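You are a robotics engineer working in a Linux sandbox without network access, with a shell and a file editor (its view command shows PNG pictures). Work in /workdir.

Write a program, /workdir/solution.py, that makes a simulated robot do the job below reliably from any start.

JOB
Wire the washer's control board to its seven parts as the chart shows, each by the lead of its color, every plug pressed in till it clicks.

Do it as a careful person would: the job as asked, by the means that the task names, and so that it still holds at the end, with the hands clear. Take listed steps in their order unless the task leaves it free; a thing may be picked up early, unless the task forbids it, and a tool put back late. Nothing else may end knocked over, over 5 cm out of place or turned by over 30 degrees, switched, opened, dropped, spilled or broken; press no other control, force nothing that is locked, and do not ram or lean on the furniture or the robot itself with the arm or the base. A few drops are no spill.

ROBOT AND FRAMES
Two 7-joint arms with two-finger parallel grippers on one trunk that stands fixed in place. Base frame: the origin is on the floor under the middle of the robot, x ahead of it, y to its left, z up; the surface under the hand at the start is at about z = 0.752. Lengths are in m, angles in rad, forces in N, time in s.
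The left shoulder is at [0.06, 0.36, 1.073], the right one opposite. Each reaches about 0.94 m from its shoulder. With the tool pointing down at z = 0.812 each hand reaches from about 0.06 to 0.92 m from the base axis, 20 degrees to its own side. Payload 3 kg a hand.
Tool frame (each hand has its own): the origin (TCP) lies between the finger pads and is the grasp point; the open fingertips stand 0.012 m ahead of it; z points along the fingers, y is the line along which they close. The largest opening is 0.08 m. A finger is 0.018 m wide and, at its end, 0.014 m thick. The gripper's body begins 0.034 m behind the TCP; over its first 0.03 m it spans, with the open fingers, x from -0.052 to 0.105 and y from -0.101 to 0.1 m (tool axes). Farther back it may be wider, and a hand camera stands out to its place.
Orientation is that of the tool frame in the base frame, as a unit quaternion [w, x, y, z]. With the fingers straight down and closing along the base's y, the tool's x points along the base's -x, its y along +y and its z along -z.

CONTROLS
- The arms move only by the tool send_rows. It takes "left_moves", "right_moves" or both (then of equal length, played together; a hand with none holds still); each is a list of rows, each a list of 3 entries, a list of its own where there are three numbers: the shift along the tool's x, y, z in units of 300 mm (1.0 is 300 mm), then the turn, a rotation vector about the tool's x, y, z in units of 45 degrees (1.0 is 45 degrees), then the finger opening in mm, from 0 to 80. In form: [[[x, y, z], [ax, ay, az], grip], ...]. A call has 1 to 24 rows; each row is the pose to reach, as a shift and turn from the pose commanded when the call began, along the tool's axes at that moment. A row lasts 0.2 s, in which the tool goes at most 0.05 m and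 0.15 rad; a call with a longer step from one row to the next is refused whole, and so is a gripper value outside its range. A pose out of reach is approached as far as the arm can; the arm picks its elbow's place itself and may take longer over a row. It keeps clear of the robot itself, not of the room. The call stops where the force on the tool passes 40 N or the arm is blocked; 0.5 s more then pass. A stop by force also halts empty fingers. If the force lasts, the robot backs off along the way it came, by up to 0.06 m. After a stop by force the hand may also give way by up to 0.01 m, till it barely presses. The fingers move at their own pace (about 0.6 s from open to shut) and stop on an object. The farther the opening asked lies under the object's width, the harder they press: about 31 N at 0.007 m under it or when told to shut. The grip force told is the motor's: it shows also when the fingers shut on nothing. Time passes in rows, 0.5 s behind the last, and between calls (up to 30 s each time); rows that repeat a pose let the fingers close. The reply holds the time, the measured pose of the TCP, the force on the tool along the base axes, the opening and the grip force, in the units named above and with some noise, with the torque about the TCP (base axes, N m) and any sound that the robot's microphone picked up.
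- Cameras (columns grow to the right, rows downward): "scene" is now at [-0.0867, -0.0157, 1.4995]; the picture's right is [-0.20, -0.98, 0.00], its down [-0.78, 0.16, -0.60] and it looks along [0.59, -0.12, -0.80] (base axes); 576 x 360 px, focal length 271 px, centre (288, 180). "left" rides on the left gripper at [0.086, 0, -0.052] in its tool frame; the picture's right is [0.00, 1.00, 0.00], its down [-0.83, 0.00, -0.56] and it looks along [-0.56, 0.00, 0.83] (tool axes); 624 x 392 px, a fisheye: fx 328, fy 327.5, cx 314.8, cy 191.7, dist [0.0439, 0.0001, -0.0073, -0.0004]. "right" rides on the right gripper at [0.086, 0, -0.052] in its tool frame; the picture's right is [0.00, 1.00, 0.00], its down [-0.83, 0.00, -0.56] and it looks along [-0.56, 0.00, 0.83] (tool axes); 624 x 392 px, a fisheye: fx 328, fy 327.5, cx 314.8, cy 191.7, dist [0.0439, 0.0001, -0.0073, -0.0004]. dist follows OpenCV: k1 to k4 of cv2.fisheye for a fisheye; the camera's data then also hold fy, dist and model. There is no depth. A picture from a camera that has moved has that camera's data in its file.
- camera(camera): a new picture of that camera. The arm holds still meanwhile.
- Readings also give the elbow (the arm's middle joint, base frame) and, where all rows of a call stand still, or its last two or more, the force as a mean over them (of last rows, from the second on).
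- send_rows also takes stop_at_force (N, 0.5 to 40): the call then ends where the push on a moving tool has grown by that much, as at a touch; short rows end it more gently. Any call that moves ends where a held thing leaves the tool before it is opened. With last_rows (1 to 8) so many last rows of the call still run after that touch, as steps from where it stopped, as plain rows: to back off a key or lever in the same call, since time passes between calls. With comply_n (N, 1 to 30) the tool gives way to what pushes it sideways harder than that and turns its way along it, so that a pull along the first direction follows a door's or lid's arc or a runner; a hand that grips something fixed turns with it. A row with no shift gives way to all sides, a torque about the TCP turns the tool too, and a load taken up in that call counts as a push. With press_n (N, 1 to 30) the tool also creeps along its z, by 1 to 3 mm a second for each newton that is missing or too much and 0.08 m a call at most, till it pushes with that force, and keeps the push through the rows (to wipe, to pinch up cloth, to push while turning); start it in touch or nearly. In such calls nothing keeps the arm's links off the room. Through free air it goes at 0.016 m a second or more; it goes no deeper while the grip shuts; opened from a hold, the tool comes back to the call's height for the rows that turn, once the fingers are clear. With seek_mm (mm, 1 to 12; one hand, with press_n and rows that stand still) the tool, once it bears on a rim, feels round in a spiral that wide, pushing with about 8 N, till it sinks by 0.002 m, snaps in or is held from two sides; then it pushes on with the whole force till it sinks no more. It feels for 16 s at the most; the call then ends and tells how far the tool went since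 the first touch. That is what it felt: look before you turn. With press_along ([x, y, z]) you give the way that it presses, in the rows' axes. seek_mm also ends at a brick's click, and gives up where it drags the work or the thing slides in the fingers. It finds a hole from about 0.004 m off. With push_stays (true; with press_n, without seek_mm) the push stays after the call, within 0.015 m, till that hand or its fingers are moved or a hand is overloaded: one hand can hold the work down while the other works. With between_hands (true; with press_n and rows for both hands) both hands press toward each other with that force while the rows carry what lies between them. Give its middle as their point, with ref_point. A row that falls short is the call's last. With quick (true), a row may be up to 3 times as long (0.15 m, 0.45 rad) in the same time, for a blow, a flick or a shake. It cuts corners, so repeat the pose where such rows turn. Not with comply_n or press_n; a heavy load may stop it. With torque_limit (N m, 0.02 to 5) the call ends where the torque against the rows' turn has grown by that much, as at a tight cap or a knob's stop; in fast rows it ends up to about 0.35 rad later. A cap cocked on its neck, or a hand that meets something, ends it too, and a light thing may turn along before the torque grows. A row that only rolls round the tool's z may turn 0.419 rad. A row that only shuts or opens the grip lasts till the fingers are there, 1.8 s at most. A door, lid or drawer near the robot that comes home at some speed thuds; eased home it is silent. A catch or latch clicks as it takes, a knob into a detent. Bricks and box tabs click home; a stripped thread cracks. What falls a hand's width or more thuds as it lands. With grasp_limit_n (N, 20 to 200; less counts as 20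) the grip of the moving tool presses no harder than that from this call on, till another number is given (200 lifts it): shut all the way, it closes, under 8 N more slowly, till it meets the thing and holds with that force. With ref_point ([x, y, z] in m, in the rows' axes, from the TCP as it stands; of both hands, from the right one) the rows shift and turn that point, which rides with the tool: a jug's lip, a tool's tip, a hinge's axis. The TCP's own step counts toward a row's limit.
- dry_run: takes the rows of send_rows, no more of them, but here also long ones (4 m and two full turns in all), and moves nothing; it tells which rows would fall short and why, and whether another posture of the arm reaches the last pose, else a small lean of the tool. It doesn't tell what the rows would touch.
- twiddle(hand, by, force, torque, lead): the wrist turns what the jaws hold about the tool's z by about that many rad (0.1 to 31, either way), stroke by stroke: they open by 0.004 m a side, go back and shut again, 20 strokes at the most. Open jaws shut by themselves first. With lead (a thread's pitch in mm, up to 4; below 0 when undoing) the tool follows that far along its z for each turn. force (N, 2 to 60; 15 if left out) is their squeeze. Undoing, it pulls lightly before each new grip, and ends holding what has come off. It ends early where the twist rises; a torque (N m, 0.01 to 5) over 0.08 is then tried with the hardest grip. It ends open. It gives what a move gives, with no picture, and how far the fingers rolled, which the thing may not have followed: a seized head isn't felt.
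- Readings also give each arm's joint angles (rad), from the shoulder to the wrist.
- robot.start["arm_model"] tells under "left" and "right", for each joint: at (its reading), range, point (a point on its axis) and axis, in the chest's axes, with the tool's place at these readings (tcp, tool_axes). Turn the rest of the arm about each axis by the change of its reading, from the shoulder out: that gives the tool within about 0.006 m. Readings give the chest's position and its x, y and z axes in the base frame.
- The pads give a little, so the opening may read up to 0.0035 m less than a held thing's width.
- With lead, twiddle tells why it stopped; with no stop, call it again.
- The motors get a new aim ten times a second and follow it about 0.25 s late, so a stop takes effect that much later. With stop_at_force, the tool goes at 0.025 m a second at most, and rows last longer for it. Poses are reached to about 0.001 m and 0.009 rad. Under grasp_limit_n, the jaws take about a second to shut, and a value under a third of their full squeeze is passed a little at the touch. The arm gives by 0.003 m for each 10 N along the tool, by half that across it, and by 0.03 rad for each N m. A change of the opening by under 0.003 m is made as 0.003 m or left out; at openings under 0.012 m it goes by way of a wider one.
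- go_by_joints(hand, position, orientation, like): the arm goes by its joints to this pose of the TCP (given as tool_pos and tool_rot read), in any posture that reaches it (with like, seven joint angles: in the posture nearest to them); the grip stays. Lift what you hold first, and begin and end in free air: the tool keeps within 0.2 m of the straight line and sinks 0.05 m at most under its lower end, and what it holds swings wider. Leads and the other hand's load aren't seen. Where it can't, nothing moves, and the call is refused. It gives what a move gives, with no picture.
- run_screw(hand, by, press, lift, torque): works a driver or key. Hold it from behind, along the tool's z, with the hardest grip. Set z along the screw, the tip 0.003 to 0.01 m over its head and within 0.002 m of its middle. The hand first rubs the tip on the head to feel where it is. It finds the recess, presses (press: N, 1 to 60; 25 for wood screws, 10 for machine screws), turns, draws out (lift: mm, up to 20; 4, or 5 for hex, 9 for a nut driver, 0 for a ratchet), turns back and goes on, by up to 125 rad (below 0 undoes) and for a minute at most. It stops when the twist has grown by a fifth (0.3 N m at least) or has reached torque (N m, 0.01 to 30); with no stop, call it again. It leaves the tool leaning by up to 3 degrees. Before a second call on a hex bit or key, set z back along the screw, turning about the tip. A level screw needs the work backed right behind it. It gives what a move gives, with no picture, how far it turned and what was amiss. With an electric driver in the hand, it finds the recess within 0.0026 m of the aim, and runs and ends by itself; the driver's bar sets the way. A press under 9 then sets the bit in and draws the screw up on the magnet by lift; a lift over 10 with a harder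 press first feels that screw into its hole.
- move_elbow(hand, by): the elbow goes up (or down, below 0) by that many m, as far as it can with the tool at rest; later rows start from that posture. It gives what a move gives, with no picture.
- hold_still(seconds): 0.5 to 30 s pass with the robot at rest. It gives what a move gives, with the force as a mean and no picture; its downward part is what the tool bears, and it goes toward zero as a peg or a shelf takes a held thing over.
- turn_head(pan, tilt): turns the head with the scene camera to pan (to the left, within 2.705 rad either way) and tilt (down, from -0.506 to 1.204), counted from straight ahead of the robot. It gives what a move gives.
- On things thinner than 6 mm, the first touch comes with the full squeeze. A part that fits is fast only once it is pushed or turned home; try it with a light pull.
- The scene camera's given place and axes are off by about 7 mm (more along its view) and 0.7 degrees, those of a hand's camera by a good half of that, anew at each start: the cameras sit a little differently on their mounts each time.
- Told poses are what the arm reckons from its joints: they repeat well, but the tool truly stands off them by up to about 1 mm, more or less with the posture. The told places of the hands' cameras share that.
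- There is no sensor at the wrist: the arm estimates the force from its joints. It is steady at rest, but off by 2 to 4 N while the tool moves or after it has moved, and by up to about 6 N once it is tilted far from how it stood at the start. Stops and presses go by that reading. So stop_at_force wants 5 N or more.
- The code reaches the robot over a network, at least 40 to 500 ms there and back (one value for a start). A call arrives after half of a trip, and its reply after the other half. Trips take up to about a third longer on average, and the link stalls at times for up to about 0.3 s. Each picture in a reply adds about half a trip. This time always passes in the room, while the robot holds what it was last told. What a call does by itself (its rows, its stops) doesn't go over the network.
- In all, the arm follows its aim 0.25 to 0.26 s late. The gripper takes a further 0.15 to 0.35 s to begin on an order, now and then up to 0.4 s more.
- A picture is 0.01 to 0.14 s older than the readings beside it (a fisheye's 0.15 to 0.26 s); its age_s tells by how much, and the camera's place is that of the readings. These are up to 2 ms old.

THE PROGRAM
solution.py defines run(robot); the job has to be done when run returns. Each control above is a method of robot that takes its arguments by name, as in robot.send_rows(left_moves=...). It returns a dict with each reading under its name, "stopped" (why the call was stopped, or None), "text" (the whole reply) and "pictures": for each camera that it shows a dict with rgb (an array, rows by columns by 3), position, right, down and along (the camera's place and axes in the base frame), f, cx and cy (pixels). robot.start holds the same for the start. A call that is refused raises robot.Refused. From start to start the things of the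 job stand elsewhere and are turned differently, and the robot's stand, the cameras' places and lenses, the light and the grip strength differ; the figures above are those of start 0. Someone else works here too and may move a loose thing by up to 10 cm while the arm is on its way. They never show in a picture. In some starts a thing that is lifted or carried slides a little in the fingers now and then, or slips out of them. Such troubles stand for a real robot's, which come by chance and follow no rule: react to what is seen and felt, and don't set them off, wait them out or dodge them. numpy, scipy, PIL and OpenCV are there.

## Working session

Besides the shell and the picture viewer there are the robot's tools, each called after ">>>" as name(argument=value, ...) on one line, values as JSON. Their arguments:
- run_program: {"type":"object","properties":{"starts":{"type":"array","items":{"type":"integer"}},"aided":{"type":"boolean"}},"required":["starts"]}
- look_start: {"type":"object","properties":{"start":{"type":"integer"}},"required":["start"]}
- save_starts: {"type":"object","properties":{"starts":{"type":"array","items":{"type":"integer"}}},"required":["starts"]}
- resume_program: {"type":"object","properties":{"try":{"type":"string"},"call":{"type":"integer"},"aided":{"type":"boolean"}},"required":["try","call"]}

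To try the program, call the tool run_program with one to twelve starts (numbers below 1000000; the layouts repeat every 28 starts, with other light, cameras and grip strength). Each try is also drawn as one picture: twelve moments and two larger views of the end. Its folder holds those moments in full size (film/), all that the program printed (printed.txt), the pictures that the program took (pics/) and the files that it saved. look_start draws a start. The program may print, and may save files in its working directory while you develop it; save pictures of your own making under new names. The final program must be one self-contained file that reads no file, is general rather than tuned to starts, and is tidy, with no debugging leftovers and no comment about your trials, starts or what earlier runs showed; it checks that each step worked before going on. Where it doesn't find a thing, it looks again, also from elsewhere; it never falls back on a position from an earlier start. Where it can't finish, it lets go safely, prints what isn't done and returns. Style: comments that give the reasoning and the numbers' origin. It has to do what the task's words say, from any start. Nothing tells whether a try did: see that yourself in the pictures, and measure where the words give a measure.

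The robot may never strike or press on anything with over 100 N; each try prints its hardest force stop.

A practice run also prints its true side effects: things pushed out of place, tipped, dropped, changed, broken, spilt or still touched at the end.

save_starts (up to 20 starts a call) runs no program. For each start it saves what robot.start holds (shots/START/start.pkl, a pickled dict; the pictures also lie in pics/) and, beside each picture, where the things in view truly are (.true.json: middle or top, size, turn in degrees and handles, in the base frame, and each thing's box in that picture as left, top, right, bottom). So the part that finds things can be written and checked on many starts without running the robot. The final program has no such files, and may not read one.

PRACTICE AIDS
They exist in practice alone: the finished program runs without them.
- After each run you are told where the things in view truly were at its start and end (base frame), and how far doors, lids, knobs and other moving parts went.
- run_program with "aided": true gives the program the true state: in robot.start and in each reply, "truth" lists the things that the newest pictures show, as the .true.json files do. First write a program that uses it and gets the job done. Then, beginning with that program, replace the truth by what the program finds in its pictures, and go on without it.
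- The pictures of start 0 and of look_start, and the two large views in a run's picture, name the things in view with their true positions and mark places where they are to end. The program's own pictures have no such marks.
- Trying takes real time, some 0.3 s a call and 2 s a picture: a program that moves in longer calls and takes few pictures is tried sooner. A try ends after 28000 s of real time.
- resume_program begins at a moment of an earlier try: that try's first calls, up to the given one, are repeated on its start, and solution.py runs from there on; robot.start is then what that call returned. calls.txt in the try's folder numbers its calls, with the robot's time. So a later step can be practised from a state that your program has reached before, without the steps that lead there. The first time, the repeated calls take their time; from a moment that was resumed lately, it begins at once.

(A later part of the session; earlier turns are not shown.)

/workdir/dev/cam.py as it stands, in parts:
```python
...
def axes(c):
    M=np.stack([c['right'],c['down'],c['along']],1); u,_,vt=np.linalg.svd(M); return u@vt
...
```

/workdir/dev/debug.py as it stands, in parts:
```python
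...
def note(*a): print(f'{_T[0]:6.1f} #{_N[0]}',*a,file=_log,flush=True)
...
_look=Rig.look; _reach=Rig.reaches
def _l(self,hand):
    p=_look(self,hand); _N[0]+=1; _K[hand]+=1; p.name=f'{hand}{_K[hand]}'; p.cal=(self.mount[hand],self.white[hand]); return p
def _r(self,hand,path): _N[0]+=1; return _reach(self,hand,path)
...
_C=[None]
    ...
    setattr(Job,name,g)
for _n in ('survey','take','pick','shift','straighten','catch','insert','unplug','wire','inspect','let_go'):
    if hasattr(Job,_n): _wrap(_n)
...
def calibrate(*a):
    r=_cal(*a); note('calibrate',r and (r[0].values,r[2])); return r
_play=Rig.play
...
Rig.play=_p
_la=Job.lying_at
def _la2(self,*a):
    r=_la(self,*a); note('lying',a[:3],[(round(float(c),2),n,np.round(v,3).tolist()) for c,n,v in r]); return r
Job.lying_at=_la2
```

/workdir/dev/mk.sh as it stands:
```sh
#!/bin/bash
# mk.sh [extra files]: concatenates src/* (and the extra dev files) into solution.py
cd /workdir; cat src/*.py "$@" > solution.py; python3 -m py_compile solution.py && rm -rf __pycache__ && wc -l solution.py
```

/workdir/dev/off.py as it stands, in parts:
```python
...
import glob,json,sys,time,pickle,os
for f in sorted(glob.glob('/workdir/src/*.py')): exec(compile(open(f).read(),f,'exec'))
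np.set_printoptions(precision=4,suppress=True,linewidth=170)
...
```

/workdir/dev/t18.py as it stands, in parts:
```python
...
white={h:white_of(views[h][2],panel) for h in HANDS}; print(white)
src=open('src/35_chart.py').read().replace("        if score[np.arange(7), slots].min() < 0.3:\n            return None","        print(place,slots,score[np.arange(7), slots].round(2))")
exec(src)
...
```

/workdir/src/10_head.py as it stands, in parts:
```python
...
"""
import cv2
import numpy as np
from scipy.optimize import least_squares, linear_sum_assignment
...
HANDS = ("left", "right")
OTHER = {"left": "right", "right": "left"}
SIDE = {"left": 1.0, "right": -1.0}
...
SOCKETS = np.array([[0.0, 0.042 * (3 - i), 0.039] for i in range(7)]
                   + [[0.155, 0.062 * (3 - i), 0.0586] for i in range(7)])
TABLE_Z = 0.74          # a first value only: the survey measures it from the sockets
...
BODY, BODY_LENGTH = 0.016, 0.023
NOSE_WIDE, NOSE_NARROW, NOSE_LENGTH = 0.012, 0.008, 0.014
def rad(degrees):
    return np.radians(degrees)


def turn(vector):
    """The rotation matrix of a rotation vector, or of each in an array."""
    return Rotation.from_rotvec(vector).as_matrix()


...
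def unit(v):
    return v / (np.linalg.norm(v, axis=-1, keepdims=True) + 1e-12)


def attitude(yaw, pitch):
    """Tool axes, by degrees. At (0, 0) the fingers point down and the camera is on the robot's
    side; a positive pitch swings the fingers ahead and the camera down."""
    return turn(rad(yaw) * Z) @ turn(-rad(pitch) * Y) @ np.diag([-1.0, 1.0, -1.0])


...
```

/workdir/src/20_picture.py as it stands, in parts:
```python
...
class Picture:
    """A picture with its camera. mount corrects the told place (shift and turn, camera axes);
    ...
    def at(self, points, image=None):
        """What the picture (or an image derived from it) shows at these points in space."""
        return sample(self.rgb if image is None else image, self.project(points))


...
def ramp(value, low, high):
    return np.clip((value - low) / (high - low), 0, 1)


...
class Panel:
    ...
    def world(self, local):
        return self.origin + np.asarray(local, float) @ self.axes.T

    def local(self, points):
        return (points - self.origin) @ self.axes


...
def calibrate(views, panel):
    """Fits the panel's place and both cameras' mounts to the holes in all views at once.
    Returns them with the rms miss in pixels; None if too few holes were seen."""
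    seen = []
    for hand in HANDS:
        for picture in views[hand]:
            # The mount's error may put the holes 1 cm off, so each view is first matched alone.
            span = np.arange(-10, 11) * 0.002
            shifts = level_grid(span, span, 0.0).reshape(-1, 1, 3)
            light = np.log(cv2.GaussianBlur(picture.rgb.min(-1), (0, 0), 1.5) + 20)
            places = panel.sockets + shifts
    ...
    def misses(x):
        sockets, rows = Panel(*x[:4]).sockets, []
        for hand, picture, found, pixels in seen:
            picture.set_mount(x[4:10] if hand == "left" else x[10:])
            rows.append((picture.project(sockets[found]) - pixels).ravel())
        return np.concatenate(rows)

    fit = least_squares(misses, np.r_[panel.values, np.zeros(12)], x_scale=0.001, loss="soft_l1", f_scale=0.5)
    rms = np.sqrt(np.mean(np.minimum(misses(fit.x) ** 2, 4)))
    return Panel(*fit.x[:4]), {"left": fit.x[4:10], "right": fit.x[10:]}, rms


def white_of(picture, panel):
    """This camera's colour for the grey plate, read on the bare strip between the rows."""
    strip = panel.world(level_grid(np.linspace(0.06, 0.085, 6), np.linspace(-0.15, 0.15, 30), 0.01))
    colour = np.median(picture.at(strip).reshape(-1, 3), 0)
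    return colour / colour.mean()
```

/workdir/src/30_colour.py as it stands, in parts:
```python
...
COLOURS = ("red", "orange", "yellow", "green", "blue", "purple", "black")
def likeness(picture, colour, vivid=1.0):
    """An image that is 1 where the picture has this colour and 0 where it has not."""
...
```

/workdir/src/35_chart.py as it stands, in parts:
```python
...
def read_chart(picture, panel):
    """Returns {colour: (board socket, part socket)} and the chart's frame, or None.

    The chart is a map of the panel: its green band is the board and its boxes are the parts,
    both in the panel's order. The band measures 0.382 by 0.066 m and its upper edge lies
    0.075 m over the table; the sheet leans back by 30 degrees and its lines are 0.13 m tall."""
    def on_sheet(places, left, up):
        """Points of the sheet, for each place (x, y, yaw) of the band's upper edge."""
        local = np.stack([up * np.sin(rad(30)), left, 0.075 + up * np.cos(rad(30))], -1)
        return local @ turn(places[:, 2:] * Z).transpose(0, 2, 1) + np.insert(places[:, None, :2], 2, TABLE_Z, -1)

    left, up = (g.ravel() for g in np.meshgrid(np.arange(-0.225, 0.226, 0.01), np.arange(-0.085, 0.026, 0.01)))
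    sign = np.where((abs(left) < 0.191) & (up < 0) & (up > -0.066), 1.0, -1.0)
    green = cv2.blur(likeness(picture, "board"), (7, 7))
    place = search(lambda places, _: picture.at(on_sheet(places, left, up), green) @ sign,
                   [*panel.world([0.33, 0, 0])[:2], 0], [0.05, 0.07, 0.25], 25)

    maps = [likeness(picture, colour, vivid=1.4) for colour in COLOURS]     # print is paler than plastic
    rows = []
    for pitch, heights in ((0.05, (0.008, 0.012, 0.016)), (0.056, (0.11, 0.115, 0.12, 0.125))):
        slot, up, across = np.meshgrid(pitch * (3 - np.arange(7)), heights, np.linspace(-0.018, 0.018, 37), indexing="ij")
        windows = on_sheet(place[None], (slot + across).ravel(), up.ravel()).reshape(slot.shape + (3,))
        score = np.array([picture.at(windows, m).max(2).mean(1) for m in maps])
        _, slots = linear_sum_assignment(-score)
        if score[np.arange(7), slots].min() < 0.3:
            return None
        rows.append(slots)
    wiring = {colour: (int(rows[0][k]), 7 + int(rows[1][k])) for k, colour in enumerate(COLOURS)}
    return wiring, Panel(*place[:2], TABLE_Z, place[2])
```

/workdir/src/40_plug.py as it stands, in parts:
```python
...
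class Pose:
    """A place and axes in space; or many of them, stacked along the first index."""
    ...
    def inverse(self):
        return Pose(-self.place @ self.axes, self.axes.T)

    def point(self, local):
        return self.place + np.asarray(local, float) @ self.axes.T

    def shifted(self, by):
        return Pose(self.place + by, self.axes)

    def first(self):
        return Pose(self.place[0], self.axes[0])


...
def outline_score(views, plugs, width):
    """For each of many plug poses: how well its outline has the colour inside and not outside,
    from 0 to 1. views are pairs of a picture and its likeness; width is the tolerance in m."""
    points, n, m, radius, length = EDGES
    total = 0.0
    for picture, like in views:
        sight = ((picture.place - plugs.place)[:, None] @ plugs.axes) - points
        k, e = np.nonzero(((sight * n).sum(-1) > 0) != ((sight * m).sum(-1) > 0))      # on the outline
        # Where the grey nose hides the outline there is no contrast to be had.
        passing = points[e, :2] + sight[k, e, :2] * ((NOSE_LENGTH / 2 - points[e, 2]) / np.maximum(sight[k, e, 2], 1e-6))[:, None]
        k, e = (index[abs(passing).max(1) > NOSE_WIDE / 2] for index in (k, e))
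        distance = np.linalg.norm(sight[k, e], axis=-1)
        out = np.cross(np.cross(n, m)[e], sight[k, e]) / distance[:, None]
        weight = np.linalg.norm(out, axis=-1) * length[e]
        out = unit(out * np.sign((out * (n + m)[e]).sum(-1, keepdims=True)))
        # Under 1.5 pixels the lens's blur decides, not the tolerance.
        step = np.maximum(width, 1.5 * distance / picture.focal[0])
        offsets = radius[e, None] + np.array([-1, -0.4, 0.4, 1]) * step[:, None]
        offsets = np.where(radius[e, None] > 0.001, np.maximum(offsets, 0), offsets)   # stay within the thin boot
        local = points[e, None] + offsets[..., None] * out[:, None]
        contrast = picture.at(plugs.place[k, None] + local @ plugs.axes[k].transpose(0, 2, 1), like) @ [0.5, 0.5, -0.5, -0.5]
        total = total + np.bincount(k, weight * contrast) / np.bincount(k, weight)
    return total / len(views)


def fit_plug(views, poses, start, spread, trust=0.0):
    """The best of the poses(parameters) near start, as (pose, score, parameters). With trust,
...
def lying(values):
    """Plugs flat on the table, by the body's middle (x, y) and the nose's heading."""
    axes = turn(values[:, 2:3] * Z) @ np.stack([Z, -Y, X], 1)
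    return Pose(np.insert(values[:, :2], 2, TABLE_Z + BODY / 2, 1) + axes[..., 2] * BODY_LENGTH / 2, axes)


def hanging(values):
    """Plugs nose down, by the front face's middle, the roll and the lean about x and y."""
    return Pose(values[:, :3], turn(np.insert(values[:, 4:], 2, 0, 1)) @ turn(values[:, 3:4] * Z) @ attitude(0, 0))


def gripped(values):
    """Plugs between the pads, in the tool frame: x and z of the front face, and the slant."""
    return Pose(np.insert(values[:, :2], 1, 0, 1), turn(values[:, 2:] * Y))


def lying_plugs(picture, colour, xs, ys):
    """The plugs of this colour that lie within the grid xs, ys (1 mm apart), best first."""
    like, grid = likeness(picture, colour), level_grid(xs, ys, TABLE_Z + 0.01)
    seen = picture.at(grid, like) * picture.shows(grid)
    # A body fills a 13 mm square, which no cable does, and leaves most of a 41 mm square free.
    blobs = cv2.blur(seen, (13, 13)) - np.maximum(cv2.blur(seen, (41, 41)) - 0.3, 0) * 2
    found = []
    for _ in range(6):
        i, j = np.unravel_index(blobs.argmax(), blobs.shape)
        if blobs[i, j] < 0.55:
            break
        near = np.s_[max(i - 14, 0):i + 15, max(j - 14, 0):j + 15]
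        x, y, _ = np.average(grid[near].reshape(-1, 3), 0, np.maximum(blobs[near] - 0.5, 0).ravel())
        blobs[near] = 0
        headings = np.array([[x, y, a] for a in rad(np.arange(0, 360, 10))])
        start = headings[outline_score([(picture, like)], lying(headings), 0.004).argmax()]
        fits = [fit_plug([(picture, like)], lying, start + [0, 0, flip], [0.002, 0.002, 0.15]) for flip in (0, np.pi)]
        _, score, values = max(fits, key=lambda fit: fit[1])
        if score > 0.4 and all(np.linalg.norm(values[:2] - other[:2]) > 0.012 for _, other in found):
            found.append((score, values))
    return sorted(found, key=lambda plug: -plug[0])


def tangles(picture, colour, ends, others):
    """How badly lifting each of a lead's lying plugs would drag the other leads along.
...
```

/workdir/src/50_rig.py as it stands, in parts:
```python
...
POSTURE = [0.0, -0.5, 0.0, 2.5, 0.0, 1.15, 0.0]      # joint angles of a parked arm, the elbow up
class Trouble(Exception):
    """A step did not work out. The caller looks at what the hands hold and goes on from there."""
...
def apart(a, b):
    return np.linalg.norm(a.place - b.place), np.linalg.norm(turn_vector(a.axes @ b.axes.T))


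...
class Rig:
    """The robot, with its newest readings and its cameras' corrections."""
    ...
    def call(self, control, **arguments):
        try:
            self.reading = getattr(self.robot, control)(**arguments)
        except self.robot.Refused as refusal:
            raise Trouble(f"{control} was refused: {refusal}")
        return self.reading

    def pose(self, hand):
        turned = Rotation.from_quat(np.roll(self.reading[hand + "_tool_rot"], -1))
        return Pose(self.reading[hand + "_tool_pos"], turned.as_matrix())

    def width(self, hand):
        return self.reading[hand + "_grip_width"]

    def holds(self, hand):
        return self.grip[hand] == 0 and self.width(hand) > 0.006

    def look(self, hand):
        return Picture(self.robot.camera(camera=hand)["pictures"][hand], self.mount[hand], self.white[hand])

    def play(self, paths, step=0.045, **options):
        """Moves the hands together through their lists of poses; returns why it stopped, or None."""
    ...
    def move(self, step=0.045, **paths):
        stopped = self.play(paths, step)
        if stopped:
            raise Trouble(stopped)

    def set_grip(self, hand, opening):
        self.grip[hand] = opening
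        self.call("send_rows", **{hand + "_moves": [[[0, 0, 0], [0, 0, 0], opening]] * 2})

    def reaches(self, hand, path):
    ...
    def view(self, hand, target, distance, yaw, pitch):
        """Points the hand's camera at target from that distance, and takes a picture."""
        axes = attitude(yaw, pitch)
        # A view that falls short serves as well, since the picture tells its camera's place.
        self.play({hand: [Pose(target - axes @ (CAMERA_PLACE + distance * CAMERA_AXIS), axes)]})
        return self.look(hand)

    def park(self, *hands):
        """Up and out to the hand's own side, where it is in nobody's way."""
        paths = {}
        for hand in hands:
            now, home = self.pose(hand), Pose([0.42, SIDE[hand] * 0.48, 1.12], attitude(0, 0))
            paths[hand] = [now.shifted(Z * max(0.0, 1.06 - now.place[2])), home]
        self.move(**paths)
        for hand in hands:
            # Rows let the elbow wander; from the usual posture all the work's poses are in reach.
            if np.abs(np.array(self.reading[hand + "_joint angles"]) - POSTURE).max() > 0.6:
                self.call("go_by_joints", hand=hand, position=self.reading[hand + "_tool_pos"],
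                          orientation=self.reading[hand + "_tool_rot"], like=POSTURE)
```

View /workdir/v/a.png

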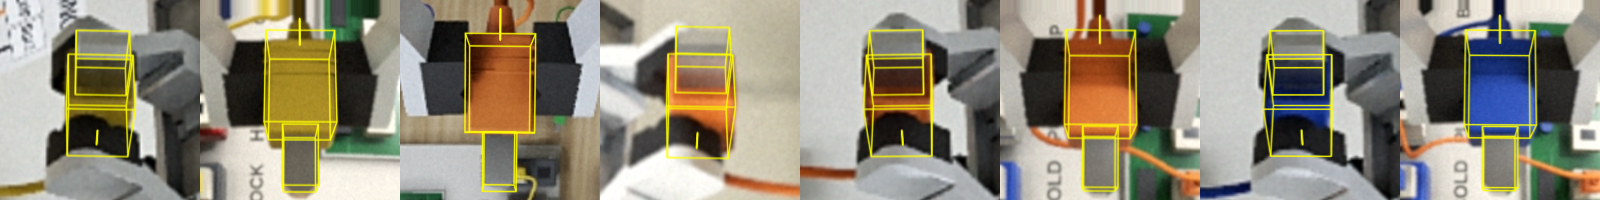

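```bash
cd /workdir && python3 - <<'EOF'
p='src/40_plug.py'; s=open(p).read()
a=s.index("        # Where the grey nose hides"); b=s.index("        distance = np.linalg.norm(sight[k, e]")
s=s[:a]+s[b:]
open(p,'w').write(s)
p='src/35_chart.py'; s=open(p).read()
s=s.replace('''        if score[np.arange(7), slots].min() < 0.3:
            return None
''','''        # Six clear lines settle the seventh, which a bright picture may bleach.
        if np.sort(score[np.arange(7), slots])[1] < 0.4:
            return None
''')
open(p,'w').write(s)
p='src/50_rig.py'; s=open(p).read()
a=s.index("    def park(")
s=s[:a]+'''    def park(self, *hands):
        """Up and out to the hand's own side, where it is in nobody's way."""
        homes = {hand: Pose([0.42, SIDE[hand] * 0.48, 1.12], attitude(0, 0)) for hand in hands}
        for hand in hands:
            now = self.pose(hand)
            if now.place[2] < 1.02:
                # A stretched arm cannot rise straight up, so it draws in by a tenth of the way.
                self.play({hand: [Pose(np.r_[0.9 * now.place[:2] + 0.1 * homes[hand].place[:2], 1.04], now.axes)]})
        self.play({hand: [homes[hand]] for hand in hands})
        for hand in hands:
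            # Rows let the elbow wander; from the usual posture all the work's poses are in reach.
            if np.abs(np.array(self.reading[hand + "_joint angles"]) - POSTURE).max() > 0.6:
                self.call("go_by_joints", hand=hand, position=homes[hand].place.tolist(), like=POSTURE,
                          orientation=np.roll(Rotation.from_matrix(homes[hand].axes).as_quat(), 1).tolist())
'''
open(p,'w').write(s)
EOF
cat > src/60_job.py <<'EOF'


# ---------------------------------------------------------------------------- the job

def in_hand(slant, under=0.0):
    """The parameters of gripped() for a plug at that slant, its axis that far under the TCP. With
    the front face 16 mm beyond the TCP, the fingertips stay 4 mm off the socket."""
    x, _, z = turn(rad(slant) * Y) @ [-under, 0, 0.016]
    return np.array([x, z, rad(slant)])


def hand_for(plug, held):
    """The tool's pose in which a plug that is held like this has that pose."""
    return plug @ gripped(held[None]).first().inverse()


def spun(pose, vector):
    """The pose, turned in its place about its own axes."""
    return Pose(pose.place, pose.axes @ turn(vector))


# Points on the outside of a hand, tool frame: its body, the box on its back, the camera, the
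# fingertips and the wrist.
HAND_POINTS = np.array([[x, y, z] for x in (-0.03, 0.03) for y in (-0.1, -0.05, 0, 0.05, 0.1) for z in (-0.034, -0.1)]
                       + [[-0.055, 0, -0.06], [0.105, -0.02, -0.034], [0.105, 0.02, -0.034], [0.105, 0, -0.075]]
                       + [[0, -0.03, 0.012], [0, 0.03, 0.012]]
                       + [[x, y, z] for x in (-0.055, 0.055) for y in (-0.055, 0.055) for z in (-0.15, -0.25)])


class Job:
    def __init__(self, robot):
        self.rig = Rig(robot)
        self.panel = self.chart = self.wiring = None
        self.seated = set()         # the sockets whose plugs have clicked
        self.held = {}              # per hand, oldest grip first: as for gripped(), or None if just anyhow
        self.straight = set()       # the hands whose plugs are ready to go in
        self.tries = Counter()      # how often a colour was picked, or a socket was tried
        self.random = np.random.default_rng(0)

    def shut_on_body(self, hand):
        """Shuts the fingers, and tells whether they read a body's 16 mm less the pads' give."""
        self.rig.set_grip(hand, 0)
        return 0.0135 < self.rig.width(hand) < 0.0175

    def release(self, hand, opening):
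        self.rig.set_grip(hand, opening)
        self.held.pop(hand, None)
        self.straight.discard(hand)

    # ------------------------------------------------------------------------ the survey

    def rough_panel(self):
        """The head's camera is too coarse to be sure of the holes; it only tells where to look first."""
        guess, _ = find_panel(Picture(self.rig.robot.camera(camera="scene")["pictures"]["scene"]))
        for x, y in [guess.world([0.06, 0.05, 0])[:2]] + [(x, y) for x in (0.5, 0.7) for y in (0, 0.2, -0.2)]:
            panel, holes = find_panel(self.rig.view("left", np.array([x, y, TABLE_Z + 0.045]), 0.36, 0, -20))
            if holes > 11:                  # chance patterns reach 10 holes
                return panel
        raise Trouble("the panel was not found")

    def survey(self):
        """Measures the panel and the hand cameras' mounts, and reads the chart."""
        rig = self.rig
        rig.park(*HANDS)
        rough, views = self.rough_panel(), {}
        for hand in HANDS:
            # Views that differ in distance, yaw and pitch tell the mount's error from the panel's place.
            views[hand] = [rig.view(hand, rough.world([u, SIDE[hand] * v, 0.045]), distance, rough.yaw + SIDE[hand] * yaw, pitch)
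                           for u, v, distance, yaw, pitch in
                           ((0.06, 0.14, 0.34, 0, -20), (0.04, 0.05, 0.26, 80, -45), (0.06, -0.08, 0.3, 0, -20),
                            (0.06, 0.05, 0.26, -70, -15), (0.02, 0.0, 0.18, 0, 0), (0.14, 0.1, 0.2, 0, 0))]
            rig.park(hand)
        fit = calibrate(views, rough)
        if fit is None:
            raise Trouble("the sockets could not be measured")
        self.panel, rig.mount = fit
        rig.white = {hand: white_of(views[hand][2], self.panel) for hand in HANDS}
        for distance, pitch in ((0.36, 25), (0.42, 10)):
            for hand in HANDS:
                picture = rig.view(hand, self.panel.world([0.3, 0, 0.15]), distance, self.panel.yaw - SIDE[hand] * 10, pitch)
                rig.park(hand)
                found = read_chart(picture, self.panel)
                if found:
                    self.wiring, self.chart = found
                    return
        raise Trouble("the chart could not be read")

    def clears_chart(self, pose):
        """The sheet is 0.4 m wide and 0.28 m high and leans back by 30 degrees; 12 mm are kept from it."""
        x, y, height = self.chart.local(pose.point(HAND_POINTS)).T
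        return not ((x > 0.58 * height - 0.055) & (x < 0.25) & (abs(y) < 0.215) & (height < 0.29)).any()

    def has_room(self, pose):
        """Whether a hand in this pose keeps off the table, the chart and the panel with its plugs."""
        u, v, height = self.panel.local(pose.point(HAND_POINTS)).T
        at_panel = (u > -0.025) & (u < 0.22) & (abs(v) < np.where(u < 0.1, 0.16, 0.215)) & (height < 0.1)
        return self.clears_chart(pose) and not (at_panel | (height < -0.004)).any()
EOF
cat > src/62_table.py <<'EOF'

    # ------------------------------------------------------------------------ off the table

    def on_bare_table(self, point):
        u, v, _ = self.panel.local(point)
        x, y, _ = self.chart.local(point)
        return u > -0.15 and not (-0.04 < u < 0.23 and abs(v) < 0.22) and not (-0.04 < x < 0.4 and abs(y) < 0.2)

    def look_down(self, hand, target, distance):
        """From as steeply above as the arm reaches: 0.55 m from the shoulder it must begin to lean."""
        far = np.linalg.norm(target[:2] - [0.06, SIDE[hand] * 0.36])
        return self.rig.view(hand, target, distance, self.panel.yaw, np.clip(-25 + 150 * (far - 0.55), -25, 15))

    def lying_near(self, hand, u, v):
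        """The plugs of the open leads that lie round (u, v), as (cost, colour, parameters), the
        best first. Cheap are those that drag nothing along and have room for the fingers."""
        target, span = self.panel.world([u, v, 0]), np.arange(-0.34, 0.34, 0.001)
        picture = self.look_down(hand, target, 0.42)
        found = {}
        for colour in self.open_leads():
            ends = [values for values in lying_plugs(picture, colour, target[0] + span, target[1] + span)
                    if self.on_bare_table(np.r_[values[:2], TABLE_Z])][:2]
            if ends:
                found[colour] = np.array(ends)
        outline = np.array([[0, y, z] for y in (-0.008, 0.008) for z in np.linspace(-BODY_LENGTH, NOSE_LENGTH, 6)])
        taken = np.concatenate([lying(end[None]).first().point(outline) for ends in found.values() for end in ends] + [np.ones((1, 3))])
        choices = []
        for colour, ends in found.items():
            tangled = [0] * len(ends)
            if len(found) > 1:          # a lead lies in a U whose middle is 85 mm behind its plugs
                plugs = lying(ends)
                picture = self.look_down(hand, (plugs.place - 0.085 * plugs.axes[..., 2]).mean(0), 0.24)
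                tangled = tangles(picture, colour, ends, set(found) - {colour})
            for values, tangle in zip(ends, tangled):
                # The open fingers take up 27 mm to each side and, at a slant, 19 mm along the body.
                _, y, z = lying(values[None]).first().inverse().point(taken).T
                crowding = ramp(np.minimum(0.029 - abs(y), 0.021 - abs(z + 0.016))[abs(y) > 0.009].max(), 0, 0.006)
                choices.append((tangle + 1.5 * crowding + 2 * self.tries[colour] * self.random.random(), colour, values))
        return sorted(choices, key=lambda choice: choice[0])

    def plan_grasp(self, hand, choices):
        """The best plug with a way to take it: (colour, parameters, the tool's pose in the plug's
        frame, held as for gripped()), or None. The slanted grip is the one that can be straightened;
        any other costs a change of hands. A lean about the plug's axis gains reach."""
        ways = [(0.1 * (lean != 0), lean, 45, 0) for lean in (0, 12, -12)]
        ways += [(0.7 + abs(slant - 90) / 200 + abs(lean) / 100, lean, slant, flip)
                 for lean in (0, 14, -14) for slant in (90, 65, 112) for flip in (0, np.pi)]
        plans = [(cost + way[0], colour, values, way[1:]) for cost, colour, values in choices for way in ways]
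        for _, colour, values, (lean, slant, flip) in sorted(plans, key=lambda plan: plan[0]):
            held = in_hand(slant, 0.0075 + abs(lean) / 5000)        # keeps the lower fingertip off the table
            hold = spun(hand_for(Pose(np.zeros(3), turn(rad(lean) * Z)), held), flip * Z)
            grasp = lying(values[None]).first() @ hold
            if self.has_room(grasp) and self.rig.reaches(hand, [grasp.shifted(Z * 0.15), grasp]):
                return colour, values, hold, held if slant == 45 else None
        return None

    def take(self, hand, colour, values, hold):
        """Grips a lying plug after a close look at it."""
        rig = self.rig
        grasp = lying(values[None]).first() @ hold
        rig.grip[hand] = 44
        rig.move(**{hand: [grasp.shifted(Z * 0.15), grasp.shifted(Z * 0.055)]})
        picture = rig.look(hand)
        plug, score, _ = fit_plug([(picture, likeness(picture, colour))], lying, values, np.array([0.003, 0.003, 0.1]))
        if score < 0.45:
            raise Trouble("the plug is no longer where it was")
        grasp = plug @ hold
        rig.grip[hand] = 26
        rig.move(**{hand: [grasp.shifted(Z * 0.04), grasp.shifted(Z * 0.022)]})
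        rig.play({hand: [grasp]}, 0.005, stop_at_force=8)
        if apart(rig.pose(hand), grasp)[0] > 0.005:
            rig.set_grip(hand, 56)          # a finger that stands on a neighbour drags it aside
            raise Trouble("something lies in the fingers' way")
        if not self.shut_on_body(hand):
            rig.set_grip(hand, 40)
            raise Trouble("the fingers did not close on the plug alone")

    def pick(self, hand, colour, values, hold, held):
        """Takes a lying plug and lifts its lead clear of the others."""
        rig = self.rig
        self.tries[colour] += 1
        self.take(hand, colour, values, hold)
        self.held[hand] = held
        # A cable that lay across this one ends up on the shoulder of the hanging plug, on the side
        # where its nose was. So the plug is lifted just off the table where the U's bend was, and
        # carried on that way, out from under it; but never toward the table's near edge.
        start = rig.pose(hand).place
        out = unit(np.array([max(-np.cos(values[2]), 0), -np.sin(values[2]), 0]))
        upright = attitude(SIDE[hand] * 60, -40)

        def over(by, height):
            place = start + by * out
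            far = place[:2] - [0.06, SIDE[hand] * 0.36]
            place[:2] -= unit(far) * max(np.linalg.norm(far) - 0.68, 0)     # the reach at this height
            return Pose(np.r_[place[:2], TABLE_Z + height], upright)

        rig.move(0.025, **{hand: [Pose(over(0.05, 0.14).place, rig.pose(hand).axes), over(0.09, 0.25), over(0.09, 0.355)]})
        rig.look(hand)
        rig.move(0.02, **{hand: [over(0.2, 0.36)]})
        rig.look(hand)
        rig.move(0.03, **{hand: [over(0.12, 0.46)]})
        rig.look(hand)
EOF
cat > src/64_hands.py <<'EOF'

    # ------------------------------------------------------------------------ between the hands

    def high_place(self, hand):
        """Where this hand's plug is worked on while the other end hangs free. Both arms reach
        every pose that is needed within these bounds."""
        x, y, _ = self.panel.origin
        return np.array([np.clip(x + 0.03, 0.48, 0.58), np.clip(y + SIDE[hand] * 0.24, -0.27, 0.27), 1.26])

    def straighten(self, hand, colour, tip):
        """Takes the plug anew from behind, while the other hand holds its nose at tip."""
        rig, vise, side = self.rig, OTHER[hand], SIDE[hand]
        # The vise's fingertips stay 4 mm off the body, twice what the pictures may be off.
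        plug = Pose(tip + side * (NOSE_LENGTH + 0.002) * Y, attitude(side * 90, -90))
        level = Pose(tip, attitude(-side * 90, -90))
        upright, back = spun(level, -side * rad(90) * Z), -side * Y
        rig.grip[vise] = 34
        rig.move(0.035, **{hand: [hand_for(plug, self.held[hand])], vise: [upright.shifted(0.2 * back)]})
        try:
            rig.move(**{vise: [upright.shifted(0.045 * back)]})
            tool, pictures = rig.pose(hand), [rig.look(camera) for camera in HANDS]
            _, _, self.held[hand] = fit_plug([(p, likeness(p, colour)) for p in pictures], lambda values: tool @ gripped(values),
                                             self.held[hand], np.array([0.004, 0.004, 0.2]), trust=0.01)
            rig.move(0.015, **{hand: [hand_for(plug, self.held[hand])], vise: [upright.shifted(0.02 * back)]})
            rig.move(0.015, **{vise: [upright]})
            rig.set_grip(vise, 0)
            if not 0.006 < rig.width(vise) < 0.0145:
                raise Trouble("the nose was missed")
            rig.set_grip(hand, 32)
            # The width tells how the nose is rolled; its wide side has to end up along the tool's x.
            jaws = upright if rig.width(vise) > 0.009 else level
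            rig.move(**{hand: [hand_for(plug, in_hand(0))], vise: [jaws]})
            self.held[hand] = in_hand(0)
            if self.shut_on_body(hand):
                self.straight.add(hand)
        finally:
            rig.set_grip(hand, 0)
            rig.set_grip(vise, 34)
            rig.move(**{vise: [rig.pose(vise).shifted(0.02 * back), upright.shifted(0.045 * back), upright.shifted(0.16 * back)]})

    def catch(self, hand, colour):
        """Takes the plug that hangs from the other hand. Their backs face each other, so the cable
        will run between them in a plain arch, without a twist."""
        rig, other, side = self.rig, OTHER[hand], SIDE[hand]
        top = self.high_place(other)
        guess = top + [0, side * 0.02, -0.29]
        rig.grip[hand] = 70
        # Down first, then round: the other way the cable would wind round a finger.
        yaw = np.degrees(np.arctan2(*-rig.pose(other).axes[:2, 1] * [1, -1]))
        wait = Pose(guess + [-0.03, side * 0.26, 0.1], attitude(-side * 50, 40))
        rig.move(0.035, **{other: [Pose(top, attitude(yaw, 0)), Pose(top, attitude(side * 90, 0))], hand: [wait, wait]})
        pictures = [rig.view(hand, guess, 0.2, -side * yaw, 45) for yaw in (50, 90)]
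        views = [(p, likeness(p, colour)) for p in pictures]
        span = np.arange(-0.08, 0.081, 0.003)
        places = guess + np.stack(np.meshgrid(span, span, span), -1).reshape(-1, 3)
        blobs = np.min([p.at(places, cv2.blur(like, (21, 27)) - 0.7 * cv2.blur(like, (61, 61))) for p, like in views], 0)
        start = np.r_[places[blobs.argmax()] - Z * BODY_LENGTH / 2, 0, 0, 0]
        spread = np.array([0.003, 0.003, 0.003, 0.3, 0.1, 0.1])
        _, score, values = max((fit_plug(views, hanging, start + [0, 0, 0, roll, 0, 0], spread) for roll in (0, rad(45))),
                               key=lambda fit: fit[1])
        if score < 0.4:
            raise Trouble("no plug hangs there")
        held = in_hand(52)          # any steeper, and the box on the hand's back would push the cable

        def grasp_of(values):
            """The body is square, so of four ways to take it the handiest is chosen."""
            roll = (values[3] + side * rad(70) + rad(45)) % rad(90) - rad(45) - side * rad(70)
            grasp = hand_for(hanging(np.r_[values[:3], roll, values[4:]][None]).first(), held)
            return grasp.shifted(-0.05 * unit(grasp.axes[:, 2] * [1, 1, 0])), grasp

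        rig.move(**{hand: [grasp_of(values)[0]]})
        picture = rig.look(hand)
        views.append((picture, likeness(picture, colour)))
        before, grasp = grasp_of(fit_plug(views, hanging, values, spread / 2)[2])
        rig.grip[hand] = 44
        rig.move(0.02, **{hand: [before, grasp]})
        if not self.shut_on_body(hand):
            rig.set_grip(hand, 44)
            rig.move(**{hand: [before]})
            raise Trouble("the hanging plug was missed")
        self.held[hand] = held

    def let_hang(self, hand):
        """Lowers this hand's plug till it nearly hangs from the other hand, and lets it go."""
        rig, other, side = self.rig, OTHER[hand], SIDE[hand]
        top, mine, theirs = self.high_place(other), attitude(-side * 90, 0), attitude(side * 90, 25)
        x, y, _ = (rig.pose(hand).place + rig.pose(other).place) / 2
        rig.move(0.03, **{hand: [Pose([x, y + side * 0.09, 1.1], mine), Pose(top + [0, side * 0.14, -0.2], mine)],
                          other: [Pose([x, y - side * 0.09, 1.1], theirs), Pose(top, theirs)]})
        self.release(hand, 50)
        rig.move(**{hand: [rig.pose(hand).shifted([0, side * 0.14, 0.04])]})
EOF
cat > src/66_plugging.py <<'EOF'

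    # ------------------------------------------------------------------------ plugging in

    def socket_of(self, hand, colour):
        """The part goes to the arm on its side, since the other may not reach it."""
        board, part = self.wiring[colour]
        return part if SIDE[hand] * (self.panel.sockets[part, 1] + 1e-6) > 0 else board

    def home(self, hand, socket):
        """The tool's pose with a straight plug seated. The cable leaves at the hand's back and keeps
        that bend, so the back is turned to the other row: then no cable falls over a socket."""
        poses = [hand_for(Pose(self.panel.sockets[socket], attitude(self.panel.yaw + yaw, 0)), in_hand(0)) for yaw in (0, 180)]
        return poses[socket >= 7 and self.clears_chart(poses[1])]

    def bring(self, hand, socket):
        """Carries a straight plug to over its socket."""
        rig, other, side = self.rig, OTHER[hand], SIDE[hand]
        home, now = self.home(hand, socket), rig.pose(hand)
        over = home.shifted(Z * 0.06)
        if apart(now, over)[0] < 0.06:
            return
        if other in self.held:
            # The other hand follows 0.18 m aside: the cable is 0.28 m long, and the hands need 0.13 m.
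            wait = Pose(self.panel.world([0.075, SOCKETS[socket, 1] - side * 0.18, 0.18]), attitude(side * 90, 25))
            beside = Pose([now.place[0], now.place[1] - side * 0.18, 1.02], wait.axes)
            rig.move(0.035, **{hand: [Pose(np.r_[now.place[:2], 1.1], now.axes), Pose(np.r_[home.place[:2], 0.99], home.axes), over],
                               other: [beside, wait.shifted(Z * 0.08), wait]})
        else:
            rig.park(other)
            # Down first, then round, with the cable hanging clear of the fingers.
            place = now.place + [0, -side * 0.03, -0.03]
            rig.move(0.035, **{hand: [Pose(place, attitude(side * 90, 0)), Pose(place, home.axes), over.shifted(Z * 0.05), over]})

    def insert(self, hand, colour):
        rig, socket = self.rig, self.socket_of(hand, colour)
        home = self.home(hand, socket)
        self.bring(hand, socket)
        rig.look(hand)
        self.tries[socket] += 1
        rig.move(0.02, **{hand: [home.shifted(Z * (NOSE_LENGTH + 0.005))]})
        rig.play({hand: [home]}, 0.003, stop_at_force=6)
        still = {hand + "_moves": [[[0, 0, 0], [0, 0, 0], 0]] * 8}
        # Push fits take up to 25 N.
        clicked = "snap" in str(rig.call("send_rows", **still, press_n=27, seek_mm=4).get("heard"))
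        if not clicked and rig.pose(hand).place[2] - home.place[2] < 0.004:
            clicked = "snap" in str(rig.call("send_rows", **still, press_n=30).get("heard"))
        if not clicked:
            rig.look(hand)
            rig.play({hand: [rig.pose(hand).shifted(Z * 0.03)]}, 0.01)
            if self.tries[socket] % 3 == 0:
                self.straight.discard(hand)
            raise Trouble("the plug did not click")
        self.seated.add(socket)
        self.release(hand, 26)
        rig.move(0.02, **{hand: [home.shifted(Z * 0.14)]})

    def unplug(self, hand, colour):
        """Draws a lead out again whose other end got loose: hanging, that end can be caught."""
        rig, socket = self.rig, self.socket_of(hand, colour)
        grasp = self.home(hand, socket)
        rig.park(*HANDS)
        rig.grip[hand] = 28
        rig.move(**{hand: [grasp.shifted(Z * 0.2), grasp.shifted(Z * 0.05)]})
        rig.play({hand: [grasp]}, 0.005, stop_at_force=10)
        if apart(rig.pose(hand), grasp)[0] > 0.004 or not self.shut_on_body(hand):
            rig.set_grip(hand, 28)
            raise Trouble("the seated plug was missed")
        self.held[hand] = in_hand(0)
        self.seated.discard(socket)
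        rig.move(0.004, **{hand: [grasp.shifted(Z * 0.025)]})
        rig.move(0.02, **{hand: [grasp.shifted(Z * 0.38)]})
EOF
cat > src/68_order.py <<'EOF'

    # ------------------------------------------------------------------------ the order of work

    def advance(self, colour):
        """Does the next step on this lead, whatever became of the last; False when there is none."""
        rig = self.rig
        for hand in list(self.held):
            if rig.width(hand) < 0.006:         # the fingers have shut: the plug slipped out
                self.release(hand, 40)
        holders = list(self.held)
        seated = [hand for hand in HANDS if self.socket_of(hand, colour) in self.seated]
        if not holders:
            if len(seated) != 1:
                return False
            self.unplug(seated[0], colour)
            return True
        hand, side = holders[0], SIDE[holders[0]]
        if hand in self.straight and (seated or len(holders) == 2):
            self.insert(hand, colour)
        elif len(holders) == 2:
            self.let_hang(hand)
        elif seated:
            # 0.22 m over the seated plug, the cable is still slack and the hands clear the panel.
            _, v, height = SOCKETS[self.socket_of(seated[0], colour)]
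            tip = self.panel.world([0.075, v - side * 0.03, height + 0.22])
            if rig.pose(hand).axes[1, 2] * side > -0.4:         # not yet facing the other hand
                rig.move(**{OTHER[hand]: [Pose(tip + [-0.02, -side * 0.25, 0.04], attitude(0, 0))]})
                rig.move(0.035, **{hand: [Pose(tip + [0, side * 0.06, -0.02], attitude(0, 0))]})
            self.straighten(hand, colour, tip)
        elif hand in self.straight or self.held[hand] is None:
            self.catch(OTHER[hand], colour)
        else:
            self.straighten(hand, colour, self.high_place(hand))
        return True

    def wire(self, colour):
        for _ in range(14):
            try:
                if not self.advance(colour):
                    break
            except Trouble:
                pass
        else:
            raise Trouble("gave up")
        self.rig.park(*HANDS)

    def open_leads(self):
        return [colour for colour in COLOURS if not self.seated >= set(self.wiring[colour])]

    def wire_all(self):
        for hand in HANDS * 2:
            for _ in range(12):
                if not self.open_leads():
                    return
                try:
                    plan = self.plan_grasp(hand, self.lying_near(hand, 0.08, SIDE[hand] * 0.33))
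                    if not plan:
                        break
                    self.pick(hand, *plan)
                except Trouble:
                    pass
                if self.held:
                    self.wire(plan[0])
                else:
                    self.rig.park(hand)
            self.rig.park(hand)
EOF
python3 - <<'EOF'
p='/workdir/src/10_head.py'; s=open(p).read()
s=s.replace('import cv2\n','from collections import Counter\n\nimport cv2\n'); open(p,'w').write(s)
p='/workdir/src/20_picture.py'; s=open(p).read()
s=s.replace('''    Returns them with the rms miss in pixels; None if too few holes were seen."""''','''    Returns None if too few holes were seen, or if they miss their places by over a pixel."""''')
s=s.replace('''    rms = np.sqrt(np.mean(np.minimum(misses(fit.x) ** 2, 4)))
    return Panel(*fit.x[:4]), {"left": fit.x[4:10], "right": fit.x[10:]}, rms''','''    if np.median(abs(fit.fun)) > 1:
        return None
    return Panel(*fit.x[:4]), {"left": fit.x[4:10], "right": fit.x[10:]}''')
open(p,'w').write(s)
p='/workdir/src/40_plug.py'; s=open(p).read()
s=s.replace("if score > 0.4 and all","if score > 0.45 and all").replace("    return sorted(found, key=lambda plug: -plug[0])","    return [values for _, values in sorted(found, key=lambda plug: -plug[0])]")
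open(p,'w').write(s)
p='/workdir/src/50_rig.py'; s=open(p).read()
a=s.index("    def holds("); b=s.index("    def look(")
s=s[:a]+s[b:]; open(p,'w').write(s)
p='/workdir/dev/debug.py'; s=open(p).read()
s=s.replace("'shift',","'let_hang','lay_down','shed',").replace("r and (r[0].values,r[2])","r and r[0].values")
s=s.replace("_la=Job.lying_at","_la=Job.lying_near").replace("Job.lying_at=_la2","Job.lying_near=_la2")
s=s.replace("def _l(self,hand):\n    p=_look(self,hand); _N[0]+=1; _K[hand]+=1; p.name=f'{hand}{_K[hand]}'; p.cal=(self.mount[hand],self.white[hand]); return p",
"""_pics=[]
def _l(self,hand):
    import sys
    p=_look(self,hand); _N[0]+=1; _K[hand]+=1; p.name=f'{hand}{_K[hand]}'; p.cal=(self.mount[hand],self.white[hand])
    f=sys._getframe(1)
    while f.f_code.co_name in('view','look_down','<listcomp>'): f=f.f_back
    _pics.append((p.name,f.f_code.co_name,_C[0],_N[0],p.cal,{h:(self.pose(h).place,self.pose(h).axes) for h in HANDS})); _pickle.dump(_pics,open('pics.pkl','wb'))
    return p""")
s+='''
_pg=Job.plan_grasp
def _pg2(self,*a):
    n=_N[0]; r=_pg(self,*a); note('plan',r and (r[0],r[1],r[3]),'dry runs',_N[0]-n); return r
Job.plan_grasp=_pg2
_fp=find_panel
def find_panel(p):
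    r=_fp(p); note('holes',round(float(r[1]),1)); return r
_sv=Job.survey
def _sv2(self):
    _sv(self); _pickle.dump(dict(panel=self.panel.values,chart=self.chart.values,wiring=self.wiring,mount=self.rig.mount,white=self.rig.white),open('survey.pkl','wb'))
Job.survey=_sv2
'''
open(p,'w').write(s)
EOF
cat > dev/e9.py <<'EOF'
def run(robot):
    # lifts the tangled leads one after the other and drops them on the panel
    job=Job(robot); job.survey(); rig=job.rig
    for hand in HANDS:
        for _ in range(5):
            ch=job.lying_near(hand,0.08,SIDE[hand]*0.33)
            ch=[c for c in ch if max(d[0] for d in ch if d[1]==c[1])>=1] 
            if not ch: break
            plan=job.plan_grasp(hand,ch)
            if not plan: break
            try:
                job.pick(hand,*plan); robot.camera(camera='scene'); _N[0]+=1
                rig.move(**{hand:[Pose(job.panel.world([.08,SIDE[hand]*.1,.45]),attitude(0,0)),Pose(job.panel.world([.08,0,.16]),attitude(0,0))]})
                job.release(hand,50); job.seated|=set(job.wiring[plan[0]])
            except Trouble: pass
            rig.park(hand)
        rig.park(hand)
EOF
dev/mk.sh dev/debug.py dev/e9.py; python3 -c "
import numpy as np
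exec(open('/workdir/dev/off.py').read())
for y,p in ((90,-90),(60,-40),(-90,-90),(0,0),(170,0)):
    print(np.degrees(np.arctan2(*-attitude(y,p)[:2,1]*[1,-1])))"
```

```text
1078 solution.pyTraceback (most recent call last):
  File "<string>", line 3, in <module>
    exec(open('/workdir/dev/off.py').read())
    ~~~~^^^^^^^^^^^^^^^^^^^^^^^^^^^^^^^^^^^^
  File "<string>", line 3, in <module>
    exec(open('/workdir/dev/off.py').read())
    
  File "/workdir/src/62_table.py", line 4
    def on_bare_table(self, point):
IndentationError: unexpected indent
```

```bash
cd /workdir && sed -i "s#^for f in sorted(glob.glob('/workdir/src/\*.py')): exec(compile(open(f).read(),f,'exec'))#exec(''.join(open(f).read() for f in sorted(glob.glob('/workdir/src/*.py'))))#" dev/off.py && python3 -c "
import numpy as np
exec(open('/workdir/dev/off.py').read())
for y,p in ((90,-90),(60,-40),(-90,-90),(0,0),(170,0)):
    a=attitude(y,p); print(np.degrees(np.arctan2(-a[0,1],a[1,1])))" && sed -i 's/        yaw = np.degrees(np.arctan2(\*-rig.pose(other).axes\[:2, 1\] \* \[1, -1\]))/        closing = rig.pose(other).axes[:, 1]\n        yaw = np.degrees(np.arctan2(-closing[0], closing[1]))/' src/64_hands.py && dev/mk.sh dev/debug.py dev/e9.py
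```

```text
89.99999999999999
59.99999999999999
-89.99999999999999
-0.0
170.0
1079 solution.py
```

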